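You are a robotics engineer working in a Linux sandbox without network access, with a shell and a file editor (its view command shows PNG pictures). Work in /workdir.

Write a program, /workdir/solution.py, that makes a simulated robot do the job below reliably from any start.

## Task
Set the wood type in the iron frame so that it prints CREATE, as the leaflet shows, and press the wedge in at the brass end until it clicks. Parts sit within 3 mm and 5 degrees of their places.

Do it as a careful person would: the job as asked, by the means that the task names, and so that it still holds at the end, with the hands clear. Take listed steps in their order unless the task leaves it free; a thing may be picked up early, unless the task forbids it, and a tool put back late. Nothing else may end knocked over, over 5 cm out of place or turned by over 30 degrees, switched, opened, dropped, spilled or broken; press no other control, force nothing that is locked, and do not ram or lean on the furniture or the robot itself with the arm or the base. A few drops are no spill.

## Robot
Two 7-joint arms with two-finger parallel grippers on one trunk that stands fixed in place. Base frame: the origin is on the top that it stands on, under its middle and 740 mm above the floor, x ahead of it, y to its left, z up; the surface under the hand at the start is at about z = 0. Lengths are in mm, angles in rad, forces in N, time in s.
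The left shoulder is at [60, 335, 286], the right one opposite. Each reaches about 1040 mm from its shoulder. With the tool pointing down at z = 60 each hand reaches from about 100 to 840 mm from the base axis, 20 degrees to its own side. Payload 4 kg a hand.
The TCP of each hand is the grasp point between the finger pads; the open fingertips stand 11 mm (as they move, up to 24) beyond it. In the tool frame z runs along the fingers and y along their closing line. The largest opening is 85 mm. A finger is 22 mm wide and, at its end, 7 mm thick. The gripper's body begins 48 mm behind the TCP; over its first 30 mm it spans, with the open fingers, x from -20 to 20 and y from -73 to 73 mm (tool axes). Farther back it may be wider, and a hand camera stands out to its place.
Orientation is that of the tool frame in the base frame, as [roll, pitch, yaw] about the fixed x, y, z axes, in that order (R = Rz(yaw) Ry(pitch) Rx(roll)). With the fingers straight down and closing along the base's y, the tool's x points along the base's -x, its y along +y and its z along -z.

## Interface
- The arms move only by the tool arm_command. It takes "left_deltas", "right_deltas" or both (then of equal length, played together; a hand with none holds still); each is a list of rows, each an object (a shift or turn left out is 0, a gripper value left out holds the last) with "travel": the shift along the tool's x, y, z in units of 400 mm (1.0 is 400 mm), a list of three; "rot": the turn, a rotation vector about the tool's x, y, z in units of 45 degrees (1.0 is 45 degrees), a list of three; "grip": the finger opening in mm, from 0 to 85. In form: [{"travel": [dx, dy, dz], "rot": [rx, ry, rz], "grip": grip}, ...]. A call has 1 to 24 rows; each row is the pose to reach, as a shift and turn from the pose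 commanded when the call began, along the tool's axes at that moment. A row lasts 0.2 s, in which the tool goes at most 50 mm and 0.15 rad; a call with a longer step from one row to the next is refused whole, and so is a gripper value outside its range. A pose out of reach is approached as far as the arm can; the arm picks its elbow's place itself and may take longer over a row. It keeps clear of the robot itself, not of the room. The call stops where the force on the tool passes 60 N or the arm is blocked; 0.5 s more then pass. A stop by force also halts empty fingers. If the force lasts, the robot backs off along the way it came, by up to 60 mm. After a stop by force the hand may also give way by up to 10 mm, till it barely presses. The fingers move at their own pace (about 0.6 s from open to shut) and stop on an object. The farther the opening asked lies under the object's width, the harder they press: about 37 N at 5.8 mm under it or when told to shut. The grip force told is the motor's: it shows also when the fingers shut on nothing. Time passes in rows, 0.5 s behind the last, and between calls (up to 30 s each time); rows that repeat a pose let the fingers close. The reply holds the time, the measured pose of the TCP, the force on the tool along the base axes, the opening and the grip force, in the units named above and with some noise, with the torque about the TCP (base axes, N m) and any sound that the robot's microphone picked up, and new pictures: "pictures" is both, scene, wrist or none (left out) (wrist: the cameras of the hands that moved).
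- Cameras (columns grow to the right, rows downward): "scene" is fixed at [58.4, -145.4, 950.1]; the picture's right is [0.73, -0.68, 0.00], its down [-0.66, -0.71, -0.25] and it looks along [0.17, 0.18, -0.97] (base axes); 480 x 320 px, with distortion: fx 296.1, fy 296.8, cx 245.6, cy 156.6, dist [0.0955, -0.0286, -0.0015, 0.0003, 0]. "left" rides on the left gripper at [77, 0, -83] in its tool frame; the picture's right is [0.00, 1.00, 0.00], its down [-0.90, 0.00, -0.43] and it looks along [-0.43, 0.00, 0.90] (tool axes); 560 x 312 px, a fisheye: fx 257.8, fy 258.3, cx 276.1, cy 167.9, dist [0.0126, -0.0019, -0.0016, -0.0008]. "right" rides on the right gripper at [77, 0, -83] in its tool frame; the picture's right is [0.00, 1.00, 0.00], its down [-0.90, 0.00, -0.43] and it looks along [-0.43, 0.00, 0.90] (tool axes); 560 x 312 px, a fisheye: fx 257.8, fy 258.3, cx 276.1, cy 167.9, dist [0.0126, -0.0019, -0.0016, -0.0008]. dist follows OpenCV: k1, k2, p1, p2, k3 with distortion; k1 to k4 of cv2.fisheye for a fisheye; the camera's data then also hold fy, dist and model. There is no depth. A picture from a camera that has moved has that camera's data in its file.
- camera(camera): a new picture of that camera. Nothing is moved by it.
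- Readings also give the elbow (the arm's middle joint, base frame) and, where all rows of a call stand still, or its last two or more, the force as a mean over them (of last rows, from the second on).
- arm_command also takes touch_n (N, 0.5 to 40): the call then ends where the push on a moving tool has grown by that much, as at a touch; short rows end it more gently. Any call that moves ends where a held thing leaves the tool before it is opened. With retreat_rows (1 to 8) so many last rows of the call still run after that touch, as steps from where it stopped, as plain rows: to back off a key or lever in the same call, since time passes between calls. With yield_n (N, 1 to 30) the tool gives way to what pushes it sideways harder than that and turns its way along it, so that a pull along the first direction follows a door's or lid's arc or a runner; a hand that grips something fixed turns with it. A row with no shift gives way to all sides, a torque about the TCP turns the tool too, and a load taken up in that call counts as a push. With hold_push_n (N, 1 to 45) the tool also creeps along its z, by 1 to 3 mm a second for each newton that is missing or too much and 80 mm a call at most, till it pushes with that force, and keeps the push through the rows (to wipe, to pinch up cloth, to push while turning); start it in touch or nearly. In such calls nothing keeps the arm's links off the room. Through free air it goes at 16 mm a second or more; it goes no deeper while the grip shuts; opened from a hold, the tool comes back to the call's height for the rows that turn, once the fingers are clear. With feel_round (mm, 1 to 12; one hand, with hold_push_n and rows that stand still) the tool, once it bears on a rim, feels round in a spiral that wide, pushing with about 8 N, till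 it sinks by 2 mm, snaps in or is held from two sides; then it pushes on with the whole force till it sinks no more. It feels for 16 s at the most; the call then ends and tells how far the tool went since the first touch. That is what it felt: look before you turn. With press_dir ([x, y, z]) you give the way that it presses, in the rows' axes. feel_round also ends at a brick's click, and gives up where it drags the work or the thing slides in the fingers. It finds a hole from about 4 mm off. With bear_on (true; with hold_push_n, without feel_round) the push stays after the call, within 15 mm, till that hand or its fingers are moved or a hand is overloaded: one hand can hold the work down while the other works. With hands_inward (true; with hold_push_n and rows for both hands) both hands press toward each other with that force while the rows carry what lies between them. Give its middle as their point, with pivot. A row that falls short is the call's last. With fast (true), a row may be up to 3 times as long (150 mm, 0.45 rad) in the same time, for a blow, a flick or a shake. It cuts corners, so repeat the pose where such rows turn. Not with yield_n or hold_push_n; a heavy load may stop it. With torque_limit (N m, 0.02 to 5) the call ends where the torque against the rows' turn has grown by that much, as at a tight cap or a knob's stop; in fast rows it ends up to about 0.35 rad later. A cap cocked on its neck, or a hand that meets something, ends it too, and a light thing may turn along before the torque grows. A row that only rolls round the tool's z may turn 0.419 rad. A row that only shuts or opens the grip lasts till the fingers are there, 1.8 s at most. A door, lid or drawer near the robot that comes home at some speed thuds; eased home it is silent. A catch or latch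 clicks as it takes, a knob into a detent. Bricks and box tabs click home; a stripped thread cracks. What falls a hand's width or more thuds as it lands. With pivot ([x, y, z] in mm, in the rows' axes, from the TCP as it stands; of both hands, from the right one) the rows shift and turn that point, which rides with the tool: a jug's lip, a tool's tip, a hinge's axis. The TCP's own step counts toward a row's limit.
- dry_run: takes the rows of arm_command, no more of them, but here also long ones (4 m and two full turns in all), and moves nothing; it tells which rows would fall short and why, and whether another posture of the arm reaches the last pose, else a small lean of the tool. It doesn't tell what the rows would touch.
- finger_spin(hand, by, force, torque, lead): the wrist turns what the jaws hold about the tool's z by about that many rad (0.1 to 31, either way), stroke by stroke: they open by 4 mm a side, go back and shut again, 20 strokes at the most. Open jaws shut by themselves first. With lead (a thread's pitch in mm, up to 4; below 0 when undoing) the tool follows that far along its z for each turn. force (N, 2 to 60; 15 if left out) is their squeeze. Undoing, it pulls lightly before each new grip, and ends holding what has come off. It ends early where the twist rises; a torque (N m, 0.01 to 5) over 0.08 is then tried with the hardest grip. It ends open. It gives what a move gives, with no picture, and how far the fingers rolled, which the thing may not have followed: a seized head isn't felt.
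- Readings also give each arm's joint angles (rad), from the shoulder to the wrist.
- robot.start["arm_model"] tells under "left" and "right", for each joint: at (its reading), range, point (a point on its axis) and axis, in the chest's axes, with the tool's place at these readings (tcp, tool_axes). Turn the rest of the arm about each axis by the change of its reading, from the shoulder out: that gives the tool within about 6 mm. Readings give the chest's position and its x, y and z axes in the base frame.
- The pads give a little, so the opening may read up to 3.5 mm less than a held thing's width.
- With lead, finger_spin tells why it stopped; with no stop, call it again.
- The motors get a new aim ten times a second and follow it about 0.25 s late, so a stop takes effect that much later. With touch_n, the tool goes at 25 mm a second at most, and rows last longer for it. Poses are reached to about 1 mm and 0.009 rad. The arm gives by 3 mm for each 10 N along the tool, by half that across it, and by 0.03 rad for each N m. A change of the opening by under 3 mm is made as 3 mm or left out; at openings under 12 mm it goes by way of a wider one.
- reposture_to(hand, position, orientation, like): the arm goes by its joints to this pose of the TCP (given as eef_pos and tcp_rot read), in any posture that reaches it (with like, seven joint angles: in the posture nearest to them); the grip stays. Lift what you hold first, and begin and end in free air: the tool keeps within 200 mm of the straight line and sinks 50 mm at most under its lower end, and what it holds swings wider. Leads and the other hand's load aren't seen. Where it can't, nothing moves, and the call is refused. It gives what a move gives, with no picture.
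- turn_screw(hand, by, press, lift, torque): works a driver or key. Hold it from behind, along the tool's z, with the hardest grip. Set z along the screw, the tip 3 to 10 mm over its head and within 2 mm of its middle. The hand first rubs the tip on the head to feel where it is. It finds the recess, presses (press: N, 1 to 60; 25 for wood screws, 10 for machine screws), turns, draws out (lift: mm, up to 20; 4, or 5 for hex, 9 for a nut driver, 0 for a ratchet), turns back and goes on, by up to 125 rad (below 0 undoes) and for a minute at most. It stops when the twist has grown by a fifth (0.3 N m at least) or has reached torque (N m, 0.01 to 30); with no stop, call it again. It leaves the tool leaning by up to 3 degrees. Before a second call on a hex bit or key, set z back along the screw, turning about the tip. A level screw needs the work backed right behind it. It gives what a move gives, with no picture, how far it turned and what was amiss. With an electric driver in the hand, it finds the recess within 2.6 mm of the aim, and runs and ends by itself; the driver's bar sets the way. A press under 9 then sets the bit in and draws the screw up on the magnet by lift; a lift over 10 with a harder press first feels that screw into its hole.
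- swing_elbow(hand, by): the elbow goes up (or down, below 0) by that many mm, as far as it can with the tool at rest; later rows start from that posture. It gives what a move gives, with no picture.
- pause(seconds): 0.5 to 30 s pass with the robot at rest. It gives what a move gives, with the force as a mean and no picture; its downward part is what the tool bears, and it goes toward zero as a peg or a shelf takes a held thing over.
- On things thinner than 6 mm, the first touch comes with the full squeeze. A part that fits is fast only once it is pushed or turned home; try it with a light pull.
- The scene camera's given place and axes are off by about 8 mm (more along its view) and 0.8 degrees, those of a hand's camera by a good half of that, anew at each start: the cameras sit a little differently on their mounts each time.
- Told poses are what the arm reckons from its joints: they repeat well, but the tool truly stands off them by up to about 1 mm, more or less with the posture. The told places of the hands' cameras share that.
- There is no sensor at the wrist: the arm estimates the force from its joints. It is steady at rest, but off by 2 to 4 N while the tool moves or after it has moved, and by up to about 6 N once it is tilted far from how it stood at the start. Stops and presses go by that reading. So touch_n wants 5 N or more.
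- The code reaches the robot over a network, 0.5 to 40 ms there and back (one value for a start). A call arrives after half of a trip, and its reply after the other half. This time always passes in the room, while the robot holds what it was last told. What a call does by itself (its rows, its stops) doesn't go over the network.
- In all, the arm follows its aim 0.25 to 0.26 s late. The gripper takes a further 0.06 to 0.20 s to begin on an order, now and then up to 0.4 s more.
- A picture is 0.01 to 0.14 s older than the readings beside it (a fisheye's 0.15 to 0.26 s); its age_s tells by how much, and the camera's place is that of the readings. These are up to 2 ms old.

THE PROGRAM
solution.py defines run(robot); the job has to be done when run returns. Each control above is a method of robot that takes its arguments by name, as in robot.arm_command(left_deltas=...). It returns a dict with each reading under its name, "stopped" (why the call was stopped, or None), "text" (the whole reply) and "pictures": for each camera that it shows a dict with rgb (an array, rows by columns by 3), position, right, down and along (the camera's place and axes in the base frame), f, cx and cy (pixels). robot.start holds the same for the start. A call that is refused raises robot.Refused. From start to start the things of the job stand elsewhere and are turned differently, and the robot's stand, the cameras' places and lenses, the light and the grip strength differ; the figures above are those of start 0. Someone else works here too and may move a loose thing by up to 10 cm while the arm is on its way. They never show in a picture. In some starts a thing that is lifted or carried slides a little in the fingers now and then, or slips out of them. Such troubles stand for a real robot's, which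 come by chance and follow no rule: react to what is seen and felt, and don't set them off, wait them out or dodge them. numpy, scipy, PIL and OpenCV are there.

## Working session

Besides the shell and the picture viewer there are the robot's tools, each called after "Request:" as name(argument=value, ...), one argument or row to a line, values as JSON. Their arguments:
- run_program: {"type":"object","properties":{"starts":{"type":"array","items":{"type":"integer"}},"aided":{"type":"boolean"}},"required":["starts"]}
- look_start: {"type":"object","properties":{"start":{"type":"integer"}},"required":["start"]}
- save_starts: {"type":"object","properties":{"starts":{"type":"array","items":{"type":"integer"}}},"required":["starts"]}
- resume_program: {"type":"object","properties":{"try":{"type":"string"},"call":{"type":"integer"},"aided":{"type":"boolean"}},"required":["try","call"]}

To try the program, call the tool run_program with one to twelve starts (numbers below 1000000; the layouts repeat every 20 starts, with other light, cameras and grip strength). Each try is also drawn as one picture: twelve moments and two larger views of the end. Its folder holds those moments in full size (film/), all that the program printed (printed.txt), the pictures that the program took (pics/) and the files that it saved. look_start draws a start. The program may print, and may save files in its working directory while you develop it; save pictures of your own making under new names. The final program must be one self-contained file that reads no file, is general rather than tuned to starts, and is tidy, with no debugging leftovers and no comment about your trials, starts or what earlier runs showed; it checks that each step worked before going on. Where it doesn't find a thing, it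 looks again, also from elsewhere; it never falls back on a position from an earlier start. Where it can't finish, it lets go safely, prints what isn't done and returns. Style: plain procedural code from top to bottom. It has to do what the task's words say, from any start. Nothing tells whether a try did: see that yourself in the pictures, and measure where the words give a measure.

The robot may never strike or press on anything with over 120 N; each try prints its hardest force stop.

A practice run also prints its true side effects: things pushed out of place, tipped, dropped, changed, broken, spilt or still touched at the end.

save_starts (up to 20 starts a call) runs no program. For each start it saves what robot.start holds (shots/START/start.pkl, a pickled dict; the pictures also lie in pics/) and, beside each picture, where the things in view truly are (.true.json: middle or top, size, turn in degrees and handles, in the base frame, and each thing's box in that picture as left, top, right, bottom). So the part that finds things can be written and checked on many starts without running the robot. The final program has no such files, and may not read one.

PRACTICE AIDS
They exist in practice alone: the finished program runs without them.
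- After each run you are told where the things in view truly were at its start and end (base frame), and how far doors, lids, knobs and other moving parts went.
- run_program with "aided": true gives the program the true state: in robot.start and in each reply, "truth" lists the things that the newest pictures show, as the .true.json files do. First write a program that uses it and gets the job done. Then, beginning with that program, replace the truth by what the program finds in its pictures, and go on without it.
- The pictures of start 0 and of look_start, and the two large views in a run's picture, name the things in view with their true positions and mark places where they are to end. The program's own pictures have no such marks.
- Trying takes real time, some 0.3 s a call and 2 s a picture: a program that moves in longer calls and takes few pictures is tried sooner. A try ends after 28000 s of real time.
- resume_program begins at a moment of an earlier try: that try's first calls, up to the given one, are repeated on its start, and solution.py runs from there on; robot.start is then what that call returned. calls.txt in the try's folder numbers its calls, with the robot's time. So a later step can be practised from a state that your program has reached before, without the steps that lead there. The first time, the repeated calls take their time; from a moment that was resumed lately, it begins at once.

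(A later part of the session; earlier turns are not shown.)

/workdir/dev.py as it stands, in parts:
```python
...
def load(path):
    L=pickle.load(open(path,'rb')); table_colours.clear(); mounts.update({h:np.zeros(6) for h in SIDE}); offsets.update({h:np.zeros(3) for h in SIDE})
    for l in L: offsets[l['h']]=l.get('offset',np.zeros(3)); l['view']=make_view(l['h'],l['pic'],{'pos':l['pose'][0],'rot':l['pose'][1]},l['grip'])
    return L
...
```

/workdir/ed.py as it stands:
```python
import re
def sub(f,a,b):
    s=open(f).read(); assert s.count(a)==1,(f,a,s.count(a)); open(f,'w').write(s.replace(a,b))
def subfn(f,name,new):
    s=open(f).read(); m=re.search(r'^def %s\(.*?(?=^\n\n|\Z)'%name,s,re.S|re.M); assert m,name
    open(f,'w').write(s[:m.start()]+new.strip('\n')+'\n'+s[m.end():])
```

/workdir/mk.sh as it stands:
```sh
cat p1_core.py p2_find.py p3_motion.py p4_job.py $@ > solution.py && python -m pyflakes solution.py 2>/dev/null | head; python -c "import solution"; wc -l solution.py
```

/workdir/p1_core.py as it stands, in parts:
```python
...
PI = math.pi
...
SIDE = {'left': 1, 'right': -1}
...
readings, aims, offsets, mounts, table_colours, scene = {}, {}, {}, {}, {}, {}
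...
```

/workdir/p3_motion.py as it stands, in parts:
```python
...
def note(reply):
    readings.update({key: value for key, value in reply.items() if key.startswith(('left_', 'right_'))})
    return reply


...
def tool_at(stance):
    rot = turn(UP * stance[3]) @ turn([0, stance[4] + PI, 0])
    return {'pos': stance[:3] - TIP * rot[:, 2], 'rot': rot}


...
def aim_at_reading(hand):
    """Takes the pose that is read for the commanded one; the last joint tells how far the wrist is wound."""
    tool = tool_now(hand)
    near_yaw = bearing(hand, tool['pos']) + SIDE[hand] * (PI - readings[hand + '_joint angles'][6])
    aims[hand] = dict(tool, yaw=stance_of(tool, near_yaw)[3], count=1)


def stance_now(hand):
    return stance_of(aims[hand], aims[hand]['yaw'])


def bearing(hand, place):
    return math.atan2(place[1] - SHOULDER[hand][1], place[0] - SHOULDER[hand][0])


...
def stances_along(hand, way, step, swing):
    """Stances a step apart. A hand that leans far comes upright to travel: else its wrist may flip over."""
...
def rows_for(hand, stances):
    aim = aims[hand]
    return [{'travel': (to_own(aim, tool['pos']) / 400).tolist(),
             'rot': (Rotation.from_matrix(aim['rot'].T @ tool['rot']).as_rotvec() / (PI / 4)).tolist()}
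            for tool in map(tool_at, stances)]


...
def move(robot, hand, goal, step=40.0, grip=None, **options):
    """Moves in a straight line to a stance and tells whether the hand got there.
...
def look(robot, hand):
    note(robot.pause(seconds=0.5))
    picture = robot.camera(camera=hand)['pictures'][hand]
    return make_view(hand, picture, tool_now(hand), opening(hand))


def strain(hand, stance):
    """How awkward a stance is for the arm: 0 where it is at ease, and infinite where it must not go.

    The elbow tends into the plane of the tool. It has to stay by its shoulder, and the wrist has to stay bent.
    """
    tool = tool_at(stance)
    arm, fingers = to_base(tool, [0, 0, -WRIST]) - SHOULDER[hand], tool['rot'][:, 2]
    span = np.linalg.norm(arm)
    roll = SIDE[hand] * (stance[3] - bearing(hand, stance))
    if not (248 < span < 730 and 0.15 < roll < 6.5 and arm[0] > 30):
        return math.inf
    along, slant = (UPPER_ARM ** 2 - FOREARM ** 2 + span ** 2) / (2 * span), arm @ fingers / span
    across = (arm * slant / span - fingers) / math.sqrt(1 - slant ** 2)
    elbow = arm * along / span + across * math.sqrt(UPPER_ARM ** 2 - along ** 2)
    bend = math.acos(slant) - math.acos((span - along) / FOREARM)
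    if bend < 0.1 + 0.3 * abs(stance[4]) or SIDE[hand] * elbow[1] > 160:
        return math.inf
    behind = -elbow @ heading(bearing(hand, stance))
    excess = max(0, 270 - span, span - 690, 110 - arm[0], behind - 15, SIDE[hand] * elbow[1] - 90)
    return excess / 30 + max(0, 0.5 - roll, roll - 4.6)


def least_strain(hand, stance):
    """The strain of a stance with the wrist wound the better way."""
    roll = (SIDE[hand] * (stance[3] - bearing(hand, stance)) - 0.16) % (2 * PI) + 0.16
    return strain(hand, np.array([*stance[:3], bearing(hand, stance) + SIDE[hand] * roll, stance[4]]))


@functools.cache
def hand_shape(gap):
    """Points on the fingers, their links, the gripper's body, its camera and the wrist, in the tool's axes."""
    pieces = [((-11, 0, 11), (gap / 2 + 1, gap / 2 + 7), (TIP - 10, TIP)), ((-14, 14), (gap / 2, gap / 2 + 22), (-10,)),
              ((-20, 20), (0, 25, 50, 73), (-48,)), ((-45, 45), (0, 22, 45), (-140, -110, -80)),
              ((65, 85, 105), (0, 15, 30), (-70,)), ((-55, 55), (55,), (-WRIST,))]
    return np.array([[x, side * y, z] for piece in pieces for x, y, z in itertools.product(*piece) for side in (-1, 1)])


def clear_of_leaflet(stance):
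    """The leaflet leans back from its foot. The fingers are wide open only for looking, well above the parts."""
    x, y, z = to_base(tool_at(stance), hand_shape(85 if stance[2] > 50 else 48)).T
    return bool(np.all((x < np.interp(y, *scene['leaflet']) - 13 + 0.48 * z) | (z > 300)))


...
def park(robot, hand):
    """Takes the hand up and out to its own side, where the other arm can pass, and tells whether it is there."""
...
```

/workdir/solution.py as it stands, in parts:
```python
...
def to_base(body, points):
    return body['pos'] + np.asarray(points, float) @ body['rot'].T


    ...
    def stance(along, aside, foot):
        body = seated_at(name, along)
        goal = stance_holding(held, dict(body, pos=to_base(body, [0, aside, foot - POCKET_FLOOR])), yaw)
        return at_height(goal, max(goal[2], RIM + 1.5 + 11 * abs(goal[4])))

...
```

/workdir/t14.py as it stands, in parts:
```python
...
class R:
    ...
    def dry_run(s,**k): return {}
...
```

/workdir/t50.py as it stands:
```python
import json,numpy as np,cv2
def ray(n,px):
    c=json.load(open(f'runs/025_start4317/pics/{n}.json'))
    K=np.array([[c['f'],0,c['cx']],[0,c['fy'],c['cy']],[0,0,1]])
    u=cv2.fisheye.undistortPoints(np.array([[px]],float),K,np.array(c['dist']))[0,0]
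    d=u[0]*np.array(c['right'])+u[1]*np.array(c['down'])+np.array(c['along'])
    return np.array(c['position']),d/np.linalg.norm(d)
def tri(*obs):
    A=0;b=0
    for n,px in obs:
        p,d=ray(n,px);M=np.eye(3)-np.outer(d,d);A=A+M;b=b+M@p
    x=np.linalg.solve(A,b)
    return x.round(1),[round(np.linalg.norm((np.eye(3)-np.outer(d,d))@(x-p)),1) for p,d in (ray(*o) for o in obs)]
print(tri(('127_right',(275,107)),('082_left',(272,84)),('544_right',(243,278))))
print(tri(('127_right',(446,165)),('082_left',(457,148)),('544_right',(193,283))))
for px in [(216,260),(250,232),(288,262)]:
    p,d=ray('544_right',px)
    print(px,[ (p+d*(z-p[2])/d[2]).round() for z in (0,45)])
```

View /workdir/tmp/a.png

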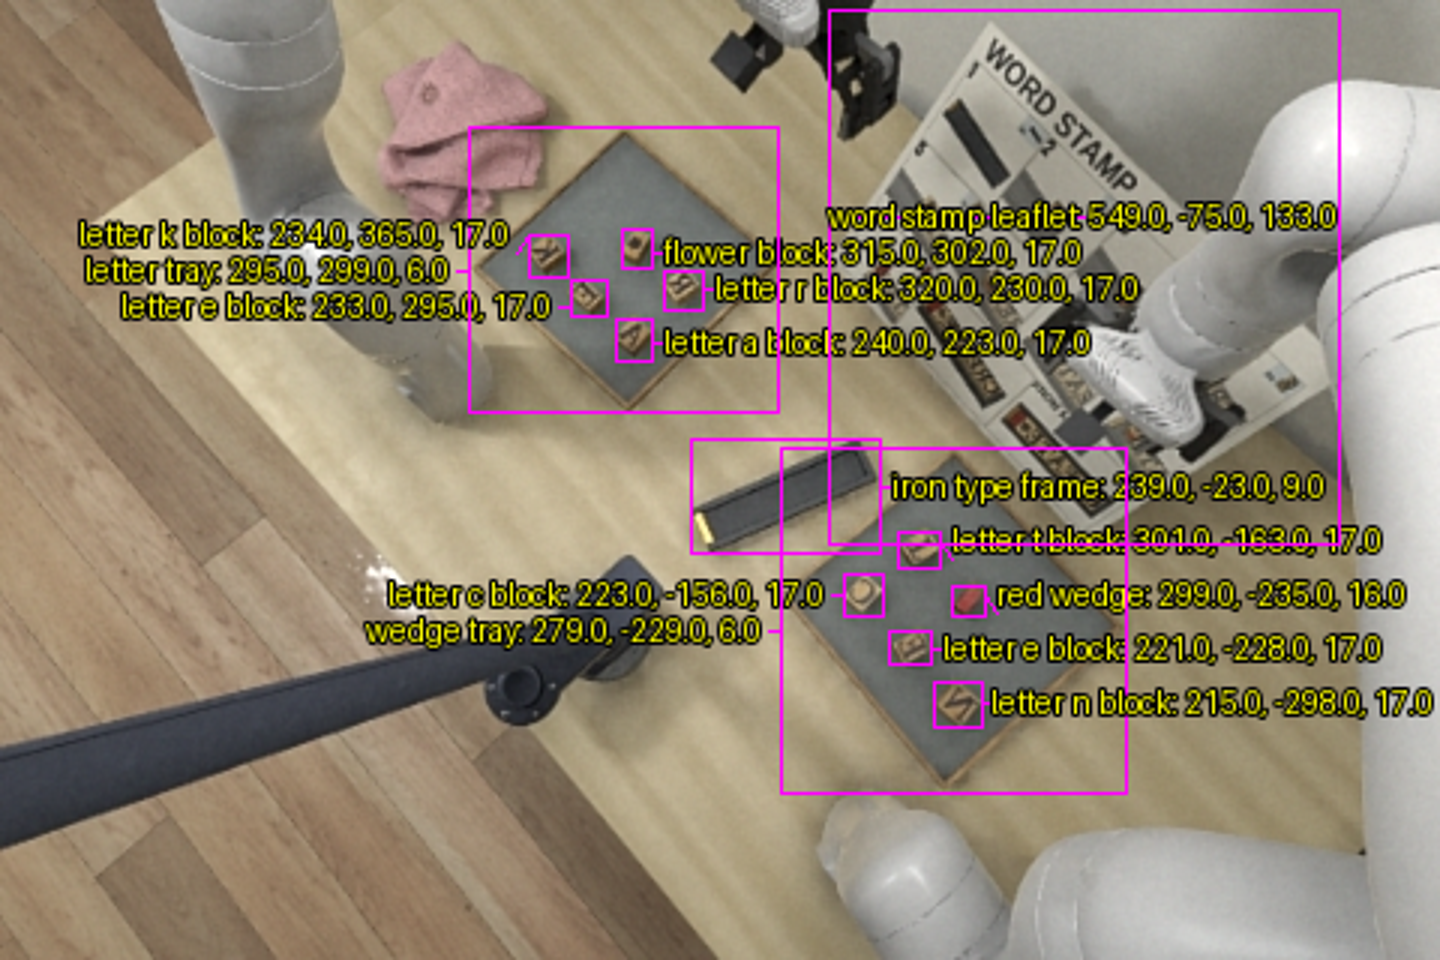

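```bash
cd /workdir && wc -l runs/025_start4317/calls.txt && tail -n 75 runs/025_start4317/calls.txt | cut -c1-230; cat runs/025_start4317/printed.txt | cut -c1-300; cat shim.py
```

```text
699 runs/025_start4317/calls.txt
625 795.4 s pause
626 795.4 s camera
627 795.6 s dry_run
628 798.5 s arm_command
629 799.2 s arm_command
630 800.2 s pause
631 800.2 s camera
632 800.7 s dry_run
633 803.3 s arm_command
634 804.3 s pause
635 804.3 s camera
636 804.4 s dry_run
637 807.3 s arm_command
638 808.0 s arm_command
639 809.0 s pause
640 809.0 s camera
641 810.5 s arm_command
642 811.2 s arm_command
643 812.9 s arm_command
644 818.1 s reposture_to
645 818.1 s dry_run
646 820.0 s arm_command
647 821.5 s arm_command
648 823.0 s arm_command
649 824.0 s pause
650 824.0 s camera
651 824.0 s dry_run
652 827.1 s arm_command
653 828.2 s swing_elbow
654 828.9 s arm_command
655 829.9 s pause
656 829.9 s camera
657 832.5 s swing_elbow
658 832.5 s dry_run
659 833.8 s arm_command
660 834.8 s pause
661 834.8 s camera
662 836.5 s arm_command
663 838.8 s arm_command
664 839.9 s arm_command
665 841.2 s arm_command
666 844.2 s arm_command
667 845.9 s arm_command
668 846.6 s arm_command
669 847.6 s pause
670 847.6 s camera
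671 848.4 s arm_command
672 849.9 s arm_command
673 852.0 s arm_command
674 852.9 s arm_command
675 854.8 s arm_command
676 855.8 s arm_command
677 856.9 s arm_command
678 857.8 s arm_command
679 857.8 s dry_run
680 860.7 s arm_command
681 861.4 s arm_command
682 862.5 s pause
683 862.5 s camera
684 863.4 s dry_run
685 866.3 s arm_command
686 867.0 s arm_command
687 868.9 s arm_command
688 873.4 s arm_command
689 875.1 s arm_command
690 876.1 s arm_command
691 876.1 s dry_run
692 879.0 s arm_command
693 879.7 s arm_command
694 880.7 s pause
695 880.7 s camera
696 882.6 s arm_command
697 883.3 s arm_command
698 885.0 s arm_command
699 888.5 s reposture_to
CREATE is set and the wedge has clicked.


import pickle, sys, inspect, time
STOPS=[]; WIDE={'left':0,'right':0}; LOG=[]; TRUTH=[None]
NAMES={'iron type frame':'frame','flower block':'flower','red wedge':'wedge',**{f'letter {c.lower()} block':c for c in 'CREATNK'}}
class Spy:
    def __init__(s,r): s.r=r; s.truth=None; s.n=0; s.t=0
    def __getattr__(s,n):
        f=getattr(s.r,n)
        if n in('start','Refused'): return f
        def g(**k):
            try: out=f(**k); s.n+=1
            except s.r.Refused as e: print('    REFUSED',n,e); raise
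            if out.get('truth') and n=='camera': s.truth=TRUTH[0]=out['truth']
            if n=='camera':
                h=k['camera']; t=tool_now(h)
                LOG.append(dict(tag='/'.join(x.function for x in inspect.stack(0)[2:6] if x.function!='w'),h=h,pic=out['pictures'][h],pose=(t['pos'],t['rot']),truth=out.get('truth'),grip=opening(h),J=readings[h+'_joint angles'],elbow=readings[h+'_elbow'],mount=mounts[h].copy(),offset=offsets[h].copy(),call=s.n,scene={k:scene.get(k) for k in('frame','leaflet')}|{k:[{a:b for a,b in p.items() if a!='view'} for p in scene.get(k,[])] for k in ('line','parts','trays')}))
            for a in SIDE:
                if out.get(a+'_elbow'):
                    e=out[a+'_elbow'][1]*SIDE[a]; WIDE[a]=max(WIDE[a],e)
                    if e>500 and (a+'_deltas' in k): print('    WIDE #%d'%s.n,[x.function for x in inspect.stack(0)[1:4] if x.function not in('w','move','_move')][0],a,out[a+'_elbow'],out[a+'_eef_pos'],np.array(out[a+'_joint angles']))
            if n=='swing_elbow': print('    swing',k['hand'][0],readings[k['hand']+'_elbow'],'->',out.get(k['hand']+'_elbow'),np.subtract(out.get(k['hand']+'_eef_pos'),readings[k['hand']+'_eef_pos']))
            if n=='reposture_to': print('    REPOSTURE' if out.get('stopped') or wrist_flipped(k['hand']) else '    swing reposture',k['hand'],out.get('stopped'),np.array(readings[k['hand']+'_joint angles']),np.array(out[k['hand']+'_joint angles']),round(out['time']-s.t,1))
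            s.t=out.get('time',s.t)
            if out.get('stopped'): STOPS.append(s.n)
            if n=='dry_run':
                d=out.get('left hand would fall short') or out.get('right hand would fall short')
                if d: print('    dry:',list(k)[0][0],d[:110])
            elif out.get('stopped') or out.get('heard') or 'hold_push_n' in k:
                h=[a for a in SIDE if a+'_deltas' in k or k.get('hand')==a]
                print('    >#%d'%s.n,[x.function for x in inspect.stack(0)[1:4] if x.function not in('w','move','_move')][0],h[0][0] if h else '',str(out.get('stopped')).split(': ',1)[-1][:50],out.get('heard') or '',*[out.get(a+'_eef_pos') for a in h],*[out.get(a+'_wrist_force') for a in h],k.get('hold_push_n',''))
                if 'blocked' in str(out.get('stopped')): print('      BLOCKED',out['stopped'],[(out.get(a+'_elbow'),out.get(a+'_joint angles')) for a in h])
            return out
        return g
def brief(x):
    if isinstance(x,dict) and 'size' in x:
        t='%s(%.1f %.1f %.1f %.0f°%s%s%s)'%(x['name'],*x['pos'],math.degrees(yaw_of(x)),' up%s'%x['rot'][2].round(2).tolist() if x['rot'][2,2]<.999 else '',' m%.2f'%x['match'] if 'match' in x else '',' s%.2f'%x['score'] if 'score' in x else '')
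        return t+(' face%s'%x['rot'][:,2] if abs(x['rot'][2,2])<.9 else '')
    if isinstance(x,tuple) and len(x)==3: return '%s %s -> %s gap %d'%(x[0],x[1][1],x[1][-1],x[2][1])
    if isinstance(x,list): return ' '.join(map(brief,x))
    return str(x)
def spy_on(name):
    f=globals()[name]
    def w(*a,**k):
        if name=='advance': print('STEP #%d'%a[0].n,LINE[len(scene['line'])],'pic',len(LOG),'setbacks',scene['setbacks'])
        r=f(*a,**k)
        if name=='fit_body':
            if inspect.stack(0)[1].function in('seat','pick','check_line'): print('     fit',inspect.stack(0)[1].function,r['name'],to_own(a[0],r['pos'])[:2],'%.1f° m%.2f'%(math.degrees(wrap(yaw_of(r)-yaw_of(a[0]))),r['match']))
        elif name=='read_line': print('  line',' '.join('%s%+.0f'%(p['name'][0],to_own(scene['frame'],p['pos'])[0]-slot_of(i)) for i,p in enumerate(r)))
        elif name!='find_parts' or r: print('  '+name,brief(r))
        if name=='examine' and TRUTH[0]:
            t=min(TRUTH[0],key=lambda t:np.linalg.norm(t.get('centre',[0,0])[:2]-a[1][:2])+1e3*(t['name'] not in NAMES or 'frame' in t['name'])); print('     truth',t['name'],t.get('centre'),t.get('yaw'),'tilt',t.get('tilt'))
        return r
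    globals()[name]=w
_move=move
def move(robot,hand,goal,*a,**k):
    n=len(STOPS); r=_move(robot,hand,goal,*a,**k)
    if not r and n==len(STOPS): print('    SHORT #%d'%robot.n,inspect.stack(0)[1].function,hand,np.array(goal),stance_now(hand),np.array(readings[hand+'_joint angles']),readings[hand+'_elbow'])
    return r
_park=park
def park(robot,hand):
    was=hand in parked; r=_park(robot,hand)
    if not was: print('    swing park',hand,r,np.array(readings[hand+'_joint angles']))
    return r
for _n in 'advance calibrate locate_frame examine plan_setting plan_moving pick seat press_wedge find_parts read_line fit_body search'.split(): spy_on(_n)
_run=run
def run(robot):
    np.set_printoptions(precision=1,suppress=True,linewidth=200)
    try: _run(Spy(robot))
    except Exception:
        import traceback; print(traceback.format_exc()); raise
    finally:
        pickle.dump(LOG,open('log.pkl','wb')); print('pictures',len(LOG),'cpu',round(time.process_time()),'widest elbow',WIDE); print('.'*2330)
```

```bash
cd /workdir && cat > probe_mast.py <<'E'


def run(robot):
    np.set_printoptions(precision=1, suppress=True, linewidth=200)
    note(robot.start)
    scene.update(frame=None, line=[], parts=[], failed=[], setbacks=0, trays=[])
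    for hand in SIDE:
        offsets[hand], mounts[hand] = np.zeros(3), np.zeros(6)
        aim_at_reading(hand)
    park(robot, 'right')
    hand = 'left'
    yaw = stance_now(hand)[3]
    print(stance_now(hand))
    print(move(robot, hand, [230, 0, 200, PI, 0], grip=0), stance_now(hand))
    for goal in ([120, 0, 140, PI, 0], [60, 0, 140, PI, 0], [60, 0, 90, PI, 0], [110, 0, 20, PI, 0], [95, 0, 20, PI, 0], [85, 0, 20, PI, 0], [75, 0, 20, PI, 0], [0, 0, 60, PI, 0]):
        rows = rows_for(hand, stances_along(hand, [np.array(goal, float)], 40, 0.3))
        print(goal, robot.dry_run(left_deltas=rows)['text'][:400])
    for goal in ([150, 0, 120, PI + 0.0, 0], [150, 100, 120, PI / 2, 0], [150, -100, 120, 1.5 * PI, 0]):
        move(robot, hand, goal, grip=85)
        print(stance_now(hand))
        look(robot, hand)
E
sh mk.sh probe_mast.py
```

```text
1344 solution.py
```

Request:
run_program(
  starts=[0],
)

```text
start 0: the program ran to its end; ended at 27 s after 26 calls; force stops 0; side effects: none; picture: runs/028_start0/film.png
truly, at the start (base frame, mm): iron type frame middle [239.0, -23.0, 9.0], turned -20.0 degrees; letter c block middle [223.0, -156.0, 17.0], turned -87.0 degrees; letter r block middle [320.0, 230.0, 17.0], turned -96.0 degrees; letter e block middle [233.0, 295.0, 17.0], turned 4.0 degrees; letter a block middle [240.0, 223.0, 17.0], turned -82.0 degrees; letter t block middle [301.0, -163.0, 17.0], turned 79.0 degrees; letter e block middle [221.0, -228.0, 17.0], turned -105.0 degrees; flower block middle [315.0, 302.0, 17.0], turned -71.0 degrees; red wedge middle [299.0, -235.0, 16.0], turned -85.0 degrees; word stamp leaflet middle [549.0, -75.0, 133.0], turned -95.0 degrees; wedge tray middle [279.0, -229.0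, 6.0], turned -93.0 degrees; letter n block middle [215.0, -298.0, 17.0], turned -84.0 degrees; letter tray middle [295.0, 299.0, 6.0], turned -86.0 degrees; letter k block middle [234.0, 365.0, 17.0], turned -93.0 degrees
truly, at the end (base frame, mm): iron type frame middle [239.0, -23.0, 9.0], turned -20.0 degrees; letter c block middle [223.0, -156.0, 17.0], turned -87.0 degrees; letter r block middle [320.0, 230.0, 17.0], turned -96.0 degrees; letter e block middle [233.0, 295.0, 17.0], turned 4.0 degrees; letter t block middle [301.0, -163.0, 17.0], turned 79.0 degrees; letter e block middle [221.0, -228.0, 17.0], turned -105.0 degrees; flower block middle [315.0, 302.0, 17.0], turned -71.0 degrees; red wedge middle [299.0, -235.0, 16.0], turned -85.0 degrees; wedge tray middle [279.0, -229.0, 6.0], turned -93.0 degrees; letter n block middle [215.0, -298.0, 17.0], turned -84.0 degrees; word stamp leaflet middle [549.0, -75.0, 133.0], turned -95.0 degrees; letter tray middle [295.0, 299.0, 6.0], turned -86.0 degrees
[428.9 165.4 296.6  -0.    0. ]
True [230.   -0.1 199.9   3.1  -0. ]
[120, 0, 140, 3.141592653589793, 0] every row is in reach
[60, 0, 140, 3.141592653589793, 0] every row is in reach
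[60, 0, 90, 3.141592653589793, 0] every row is in reach
[110, 0, 20, 3.141592653589793, 0] every row is in reach
[95, 0, 20, 3.141592653589793, 0] every row is in reach
[85, 0, 20, 3.141592653589793, 0] every row is in reach
[75, 0, 20, 3.141592653589793, 0] every row is in reach
[0, 0, 60, 3.141592653589793, 0] left hand would fall short: row 6, 7 (row 6: the arm would meet the robot's body; short by 18.0 mm and 0.0 rad; no clear posture reaches the last pose from here)
[149.9   0.1 120.    3.1  -0. ]
[150.  100.  120.    1.6  -0. ]
[ 150.  -100.   120.1    4.7    0. ]
```

```bash
cd /workdir && ls runs/028_start0/pics && python - <<'E'
from PIL import Image
import glob
fs=sorted(glob.glob('runs/028_start0/pics/0[0-9][0-9]_left.png'))[-3:]
print(fs)
W=Image.new('RGB',(1120,624*3))
for i,f in enumerate(fs): W.paste(Image.open(f).convert('RGB').resize((1120,624),Image.BICUBIC),(0,624*i))
W.save('tmp/a.png')
E
for n in 670 695; do cat runs/025_start4317/pics/${n}_*.json; echo; done
```

```text
000_left.json
000_left.png
000_right.json
000_right.png
000_scene.json
000_scene.png
019_left.json
019_left.png
024_left.json
024_left.png
030_left.json
030_left.png
['runs/028_start0/pics/019_left.png', 'runs/028_start0/pics/024_left.png', 'runs/028_start0/pics/030_left.png']

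cat: 'runs/025_start4317/pics/670_*.json': No such file or directory
cat: 'runs/025_start4317/pics/695_*.json': No such file or directory
```

View /workdir/tmp/a.png

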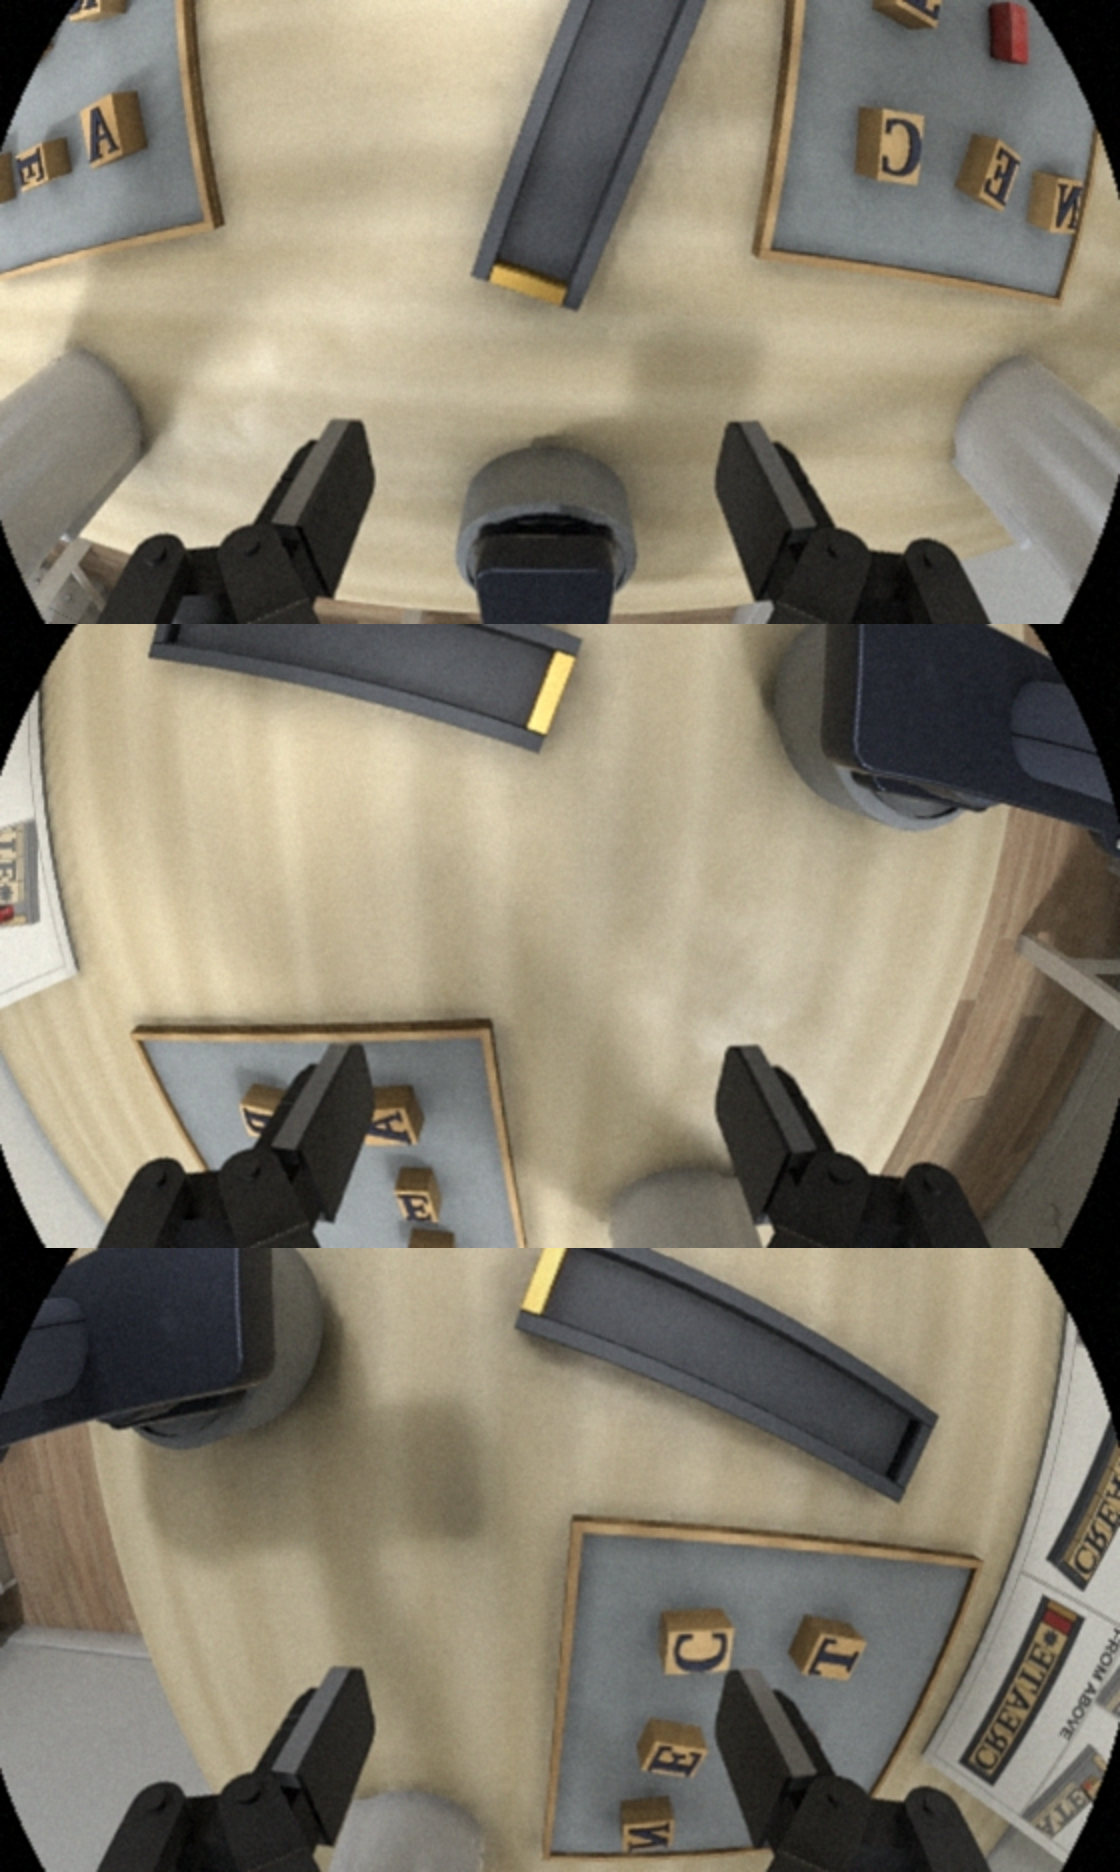

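```bash
cd /workdir && sed -i "s#runs/025_start4317/pics/{n}#runs/{n}#" t50.py && python - <<'E'
src=open('/workdir/t50.py').read().split('print(tri')[0]
exec(src)
a,b,c=('028_start0/pics/%s_left'%n for n in ('019','024','030'))
print(tri((a,(237,284)),(b,(427,70))))
print(tri((a,(308,284)),(c,(122,66))))
for n,px in [(b,(506,45)),(c,(43,38)),(b,(412,62))]:
    p,d=ray(n,px); print(n,px,[(p+d*(z-p[2])/d[2]).round() for z in (75,105)], (p+d*(0-p[1])/d[1]).round())
import glob,json
for f in sorted(glob.glob('runs/025_start4317/pics/7*.json'))[-6:]:
    j=json.load(open(f)); print(f[-14:],j['position'],j['along'])
E
```

```text
(array([ 75.3,  27.7, 106.9]), [np.float64(2.0), np.float64(2.0)])
(array([ 68.6, -22.7, 100.4]), [np.float64(0.4), np.float64(0.4)])
028_start0/pics/024_left (506, 45) [array([-21.,  -6.,  75.]), array([ 13.,   0., 105.])] [ 13.   0. 105.]
028_start0/pics/030_left (43, 38) [array([-25.,  14.,  75.]), array([ 10.,   7., 105.])] [ 42.   0. 133.]
028_start0/pics/024_left (412, 62) [array([66., 23., 75.]), array([ 83.,  23., 105.])] [ -9022.      0. -16211.]
702_right.json [283.8, -37.0, 181.7] [-0.3493, -0.2439, -0.9047]
708_right.json [197.5, -21.4, 181.5] [0.25, -0.3499, -0.9028]
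713_right.json [161.8, -30.5, 157.5] [0.4605, -0.2692, -0.8458]
723_right.json [173.0, 6.5, 147.1] [-0.5148, -0.1548, -0.8432]
736_right.json [158.6, 72.8, 216.8] [0.1267, -0.4088, -0.9038]
748_right.json [158.9, 73.0, 216.2] [0.1199, -0.4111, -0.9037]
```

```bash
cd /workdir && cat > probe_state.py <<'E'


def run(robot):
    np.set_printoptions(precision=1, suppress=True, linewidth=200)
    print(robot.start['text'])
    print(robot.pause(seconds=1)['text'][:900])
    robot.camera(camera='right')
    robot.camera(camera='scene')
E
sh mk.sh probe_state.py
```

```text
1331 solution.py
```

Request:
resume_program(
  try="025_start4317",
  call=675,
)

```text
start 4317: the program ran to its end; ended at 858 s after 3 calls; force stops 0; side effects: type flower6 is still touched; picture: runs/029_start4317/film.png
truly, at the start (base frame, mm): iron type frame middle [270.0, -3.0, 9.0], turned 28.0 degrees; letter c block middle [242.0, -188.0, 17.0], turned -82.0 degrees; letter r block middle [318.0, 148.0, 17.0], turned -99.0 degrees; letter e block middle [235.0, 216.0, 17.0], turned 1.0 degrees; letter a block middle [238.0, 144.0, 17.0], turned -85.0 degrees; letter t block middle [320.0, -188.0, 17.0], turned 84.0 degrees; letter e block middle [246.0, -260.0, 17.0], turned -100.0 degrees; flower block middle [317.0, 220.0, 17.0], turned -74.0 degrees; red wedge middle [324.0, -259.0, 16.0], turned -80.0 degrees; word stamp leaflet middle [551.0, -1.0, 133.0], turned -91.0 degrees; letter tray middle [297.0, 217.0, 6.0], turned -89.0 degrees; wedge tray middle [304.0, -256.0, 6.0], turned -88.0 degrees; letter k block middle [240.0, 287.0, 17.0], turned -96.0 degrees; letter n block middle [246.0, -330.0, 17.0], turned -79.0 degrees
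truly, at the end (base frame, mm): iron type frame middle [179.0, 5.0, 9.0], turned 16.0 degrees; letter c block middle [254.0, 27.0, 20.0], turned 16.0 degrees; letter r block middle [230.0, 20.0, 20.0], turned 16.0 degrees; letter e block middle [137.0, -7.0, 20.0], turned 16.0 degrees; letter a block middle [184.0, 6.0, 20.0], turned 16.0 degrees; letter t block middle [159.0, -1.0, 20.0], turned 16.0 degrees; letter e block middle [207.0, 13.0, 20.0], turned 16.0 degrees; flower block middle [117.0, -13.0, 20.0], turned -164.0 degrees; red wedge middle [149.0, -95.0, 7.0], turned -141.0 degrees; letter tray middle [297.0, 217.0, 6.0], turned -89.0 degrees; wedge tray middle [304.0, -256.0, 6.0], turned -88.0 degrees; letter k block middle [240.0, 287.0, 17.0], turned -96.0 degrees; pink t-shirt middle [265.0, 557.0, 22.0], its own corners (two of the hem, then the upper outer ends) [[288.0, 506.0, 3.0], [259.0, 561.0, 2.0], [327.0, 589.0, 1.0], [150.0, 513.0, 2.0]], the middle of its top edge [230.0, 602.0, 2.0], 22% lying open; word stamp leaflet middle [551.0, -1.0, 133.0], turned -91.0 degrees
time: 856.7
left_eef_pos: [429.9, 449.8, 413.6]
left_tcp_rot: [3.141, 0.0, -1.272]
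left_wrist_force: [-1.1, -0.2, -0.6]
left_torque: [0.16, -0.22, -0.07]
left_grip_width: 84.6
left_grasp_force: 0.0
left_joint angles: [-0.293, 0.18, 0.03, 1.318, -0.005, 1.646, 1.595]
left_elbow: [130.0, 357.1, 699.9]
right_eef_pos: [97.5, -17.7, 44.9]
right_tcp_rot: [3.138, 0.12, 0.286]
right_wrist_force: [0.3, -1.4, 0.9]
right_torque: [0.31, 0.02, 0.06]
right_grip_width: 18.7
right_grasp_force: 0.1
right_joint angles: [1.4, 0.545, 0.072, 2.229, -0.325, 0.45, -0.752]
right_elbow: [102.8, -116.1, 645.0]
right joints allow a turn about the tool's z of: [2.967, -5.411]
chest position: [0.0, -0.2, 285.7]
chest axes: [[1.0, 0.0, 0.0], [0.0, 1.0, 0.0], [0.0, 0.0, 1.0]]
time: 858.2
left_eef_pos: [429.9, 449.8, 413.6]
left_tcp_rot: [3.141, 0.0, -1.272]
left_wrist_force: [-1.0, -0.2, -0.6]
left_mean force: [-1.03, -0.19, -0.6]
left_torque: [0.16, -0.23, -0.06]
left_grip_width: 84.6
left_grasp_force: 0.1
left_joint angles: [-0.293, 0.18, 0.03, 1.318, -0.005, 1.646, 1.595]
left_elbow: [130.0, 357.1, 699.9]
right_eef_pos: [97.5, -17.6, 44.9]
right_tcp_rot: [3.14, 0.118, 0.286]
right_wrist_force: [0.0, -1.6, 0.6]
right_mean force: [0.12, -1.55, 0.63]
right_torque: [0.31, 0.02, 0.05]
right_grip_width: 18.7
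right_grasp_force: 0.2
right_joint angles: [1.4, 0.545, 0.072, 2.229, -0.325, 0.45, -0.752]
right_elbow: [102.8, -116.1, 645.0]
chest position: [0.0, -0.2, 285.7]
chest axes: [[1.0, 0.0, 0.0], [0.0, 1.0, 0.0], [0.0, 0.0, 1.0]]
```

```bash
cd /workdir && python - <<'E'
from ed import *
f='p3_motion.py'
s=open(f).read()
i=s.index('@functools.cache\ndef hand_shape'); j=s.index('def clear_of_leaflet')
shape=s[i:j]
s=s[:i]+s[j:]
mast='''def off_mast(stance):
    """How far the hand stays off the mast in the robot's middle, and off the plate that juts out from its foot."""
    x, y, z = to_base(tool_at(stance), hand_shape(48)).T
    return np.maximum(np.abs(y) - 27, np.minimum(x - 20, np.maximum(x - 75, z - 105))).min()


'''
s=s.replace('def strain(hand, stance):',shape+mast+'def strain(hand, stance):')
s=s.replace('''    roll = SIDE[hand] * (stance[3] - bearing(hand, stance))
    if not (248 < span < 730 and 0.15 < roll < 6.5 and arm[0] > 30):''','''    roll, room = SIDE[hand] * (stance[3] - bearing(hand, stance)), off_mast(stance)
    if not (248 < span < 730 and 0.15 < roll < 6.5 and arm[0] > 30 and room > -8):''')
s=s.replace("    return excess / 30 + max(0, 0.5 - roll, roll - 4.6)\n","    return excess / 30 + max(0, 0.5 - roll, roll - 4.6) + max(0, 30 - room) / 8\n")
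open(f,'w').write(s)
E
sh mk.sh && diff bak/final_v1.py solution.py; grep -n reposture runs/025_start4317/calls.txt | head; cat > t51.py <<'E'
from solution import *
for x in (85,95,110,125,140,160,190):
    print(x,[ (round(off_mast(np.array([x,-15,h,yaw+.28,lean]))),) for h,yaw,lean in ((20,PI,0),(20,PI,-.12),(28,PI,0),(28,0,0),(55,0,0),(55,PI,0),(110,PI/2,0))])
    print('   ',[round(min(least_strain(k,np.array([x,-15,h,yaw+.28,lean])) for k in SIDE),1) for h,yaw,lean in ((20,PI,0),(20,PI,-.12),(28,PI,0),(28,0,0),(55,0,0),(55,PI,0),(110,PI/2,0))])
E
python t51.py
```

```text
1329 solution.py
690a691,705
> @functools.cache
> def hand_shape(gap):
>     """Points on the fingers, their links, the gripper's body, its camera and the wrist, in the tool's axes."""
>     pieces = [((-11, 0, 11), (gap / 2 + 1, gap / 2 + 7), (TIP - 10, TIP)), ((-14, 14), (gap / 2, gap / 2 + 22), (-10,)),
>               ((-20, 20), (0, 25, 50, 73), (-48,)), ((-45, 45), (0, 22, 45), (-140, -110, -80)),
>               ((65, 85, 105), (0, 15, 30), (-70,)), ((-55, 55), (55,), (-WRIST,))]
>     return np.array([[x, side * y, z] for piece in pieces for x, y, z in itertools.product(*piece) for side in (-1, 1)])
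> 
> 
> def off_mast(stance):
>     """How far the hand stays off the mast in the robot's middle, and off the plate that juts out from its foot."""
>     x, y, z = to_base(tool_at(stance), hand_shape(48)).T
>     return np.maximum(np.abs(y) - 27, np.minimum(x - 20, np.maximum(x - 75, z - 105))).min()
> 
> 
699,700c714,715
<     roll = SIDE[hand] * (stance[3] - bearing(hand, stance))
<     if not (248 < span < 730 and 0.15 < roll < 6.5 and arm[0] > 30):
---
>     roll, room = SIDE[hand] * (stance[3] - bearing(hand, stance)), off_mast(stance)
>     if not (248 < span < 730 and 0.15 < roll < 6.5 and arm[0] > 30 and room > -8):
710c725
<     return excess / 30 + max(0, 0.5 - roll, roll - 4.6)
---
>     return excess / 30 + max(0, 0.5 - roll, roll - 4.6) + max(0, 30 - room) / 8
717,725d731
< 
< 
< @functools.cache
< def hand_shape(gap):
<     """Points on the fingers, their links, the gripper's body, its camera and the wrist, in the tool's axes."""
<     pieces = [((-11, 0, 11), (gap / 2 + 1, gap / 2 + 7), (TIP - 10, TIP)), ((-14, 14), (gap / 2, gap / 2 + 22), (-10,)),
<               ((-20, 20), (0, 25, 50, 73), (-48,)), ((-45, 45), (0, 22, 45), (-140, -110, -80)),
<               ((65, 85, 105), (0, 15, 30), (-70,)), ((-55, 55), (55,), (-WRIST,))]
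<     return np.array([[x, side * y, z] for piece in pieces for x, y, z in itertools.product(*piece) for side in (-1, 1)])
14:14 21.6 s reposture_to
55:55 66.7 s reposture_to
96:96 115.3 s reposture_to
140:140 166.7 s reposture_to
148:148 176.5 s reposture_to
210:210 251.9 s reposture_to
255:255 308.0 s reposture_to
264:264 323.9 s reposture_to
322:322 397.9 s reposture_to
402:402 495.9 s reposture_to
85 [(-14,), (-9,), (-10,), (-17,), (-17,), (-10,), (-11,)]
    [inf, inf, inf, inf, inf, inf, inf]
95 [(-6,), (-1,), (-6,), (-15,), (-15,), (-2,), (-1,)]
    [np.float64(7.0), np.float64(5.0), np.float64(7.0), inf, inf, np.float64(6.5), np.float64(6.3)]
110 [(2,), (10,), (2,), (-12,), (-12,), (9,), (5,)]
    [np.float64(5.5), np.float64(3.2), np.float64(5.5), inf, inf, np.float64(4.6), np.float64(5.1)]
125 [(17,), (23,), (17,), (-4,), (-4,), (21,), (17,)]
    [np.float64(3.1), np.float64(1.1), np.float64(3.1), np.float64(5.8), np.float64(5.8), np.float64(2.6), np.float64(3.1)]
140 [(18,), (23,), (26,), (11,), (11,), (26,), (32,)]
    [np.float64(2.5), np.float64(0.9), np.float64(1.5), np.float64(3.4), np.float64(3.4), np.float64(1.5), np.float64(1.0)]
160 [(29,), (42,), (29,), (16,), (31,), (46,), (38,)]
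    [np.float64(0.4), 0.0, np.float64(0.4), np.float64(2.0), np.float64(0.3), np.float64(0.3), np.float64(0.3)]
190 [(59,), (72,), (59,), (16,), (43,), (59,), (67,)]
    [0.0, 0.0, 0.0, np.float64(1.7), 0.0, 0.0, 0.0]
```

```bash
cd /workdir && sh mk.sh shim.py && sed -n 50,58p runs/025_start4317/calls.txt; cat rep.sh
```

```text
1402 solution.py
50 55.7 s camera
51 58.0 s arm_command
52 58.7 s arm_command
53 60.9 s swing_elbow
54 62.4 s arm_command
55 66.7 s reposture_to
56 66.7 s dry_run
57 68.2 s arm_command
58 69.6 s arm_command
# short report of runs: sh rep.sh 015
for d in runs/$1_start*; do echo "== $d"; grep -v swing $d/printed.txt | grep -v "fit \|^  line\|advance\|dry:\|seat True\|^  pick \[\|plan_setting [lr]\|find_parts\|setbacks 0\|locate_frame True\|^\.\.\.\|press_wedge True" | cut -c1-${2:-150} | head -${3:-45}; done
```

Request:
resume_program(
  try="025_start4317",
  call=96,
  aided=true,
)

```text
start 4317: the program ran to its end; ended at 966 s after 649 calls; force stops 0; side effects: none; picture: runs/030_start4317/film.png
truly, at the start (base frame, mm): iron type frame middle [270.0, -3.0, 9.0], turned 28.0 degrees; letter c block middle [242.0, -188.0, 17.0], turned -82.0 degrees; letter r block middle [318.0, 148.0, 17.0], turned -99.0 degrees; letter e block middle [235.0, 216.0, 17.0], turned 1.0 degrees; letter a block middle [238.0, 144.0, 17.0], turned -85.0 degrees; letter t block middle [320.0, -188.0, 17.0], turned 84.0 degrees; letter e block middle [246.0, -260.0, 17.0], turned -100.0 degrees; flower block middle [317.0, 220.0, 17.0], turned -74.0 degrees; red wedge middle [324.0, -259.0, 16.0], turned -80.0 degrees; word stamp leaflet middle [551.0, -1.0, 133.0], turned -91.0 degrees; letter tray middle [297.0,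 217.0, 6.0], turned -89.0 degrees; wedge tray middle [304.0, -256.0, 6.0], turned -88.0 degrees; letter k block middle [240.0, 287.0, 17.0], turned -96.0 degrees; letter n block middle [246.0, -330.0, 17.0], turned -79.0 degrees
truly, at the end (base frame, mm): iron type frame middle [179.0, 5.0, 9.0], turned 17.0 degrees; letter c block middle [254.0, 27.0, 20.0], turned 17.0 degrees; letter r block middle [230.0, 21.0, 20.0], turned 17.0 degrees; letter e block middle [136.0, -7.0, 20.0], turned 17.0 degrees; letter a block middle [183.0, 7.0, 20.0], turned 17.0 degrees; letter t block middle [159.0, -1.0, 20.0], turned 17.0 degrees; letter e block middle [207.0, 13.0, 20.0], turned 17.0 degrees; flower block middle [116.0, -14.0, 20.0], turned -163.0 degrees; red wedge middle [99.0, -18.0, 19.0], turned -163.0 degrees; pink t-shirt middle [265.0, 557.0, 22.0], its own corners (two of the hem, then the upper outer ends) [[288.0, 506.0, 3.0], [259.0, 561.0, 2.0], [327.0, 589.0, 1.0], [150.0, 513.0, 2.0]], the middle of its top edge [230.0, 602.0, 2.0], 22% lying open

    swing park right True [-0.3  0.2  0.1  1.3 -0.   1.6  1.6]
CREATE is set and the wedge has clicked.
pictures 82 cpu 51 widest elbow {'left': 361.2, 'right': 372.1}
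..........................................................................................................................................................................................................................................................................................................................................................................................................................................................................................................................................................................................................................................................................................................................................................................................................................................................................................................................................................................................................................................................................................................................................................................................................................................................................................................................................................................................................................................................................................................................................................................................................................................................................................................................................................................................................................................................................................................................................................................................................................................................................................................................................................................................................................................................................................................................................................................................................................
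```

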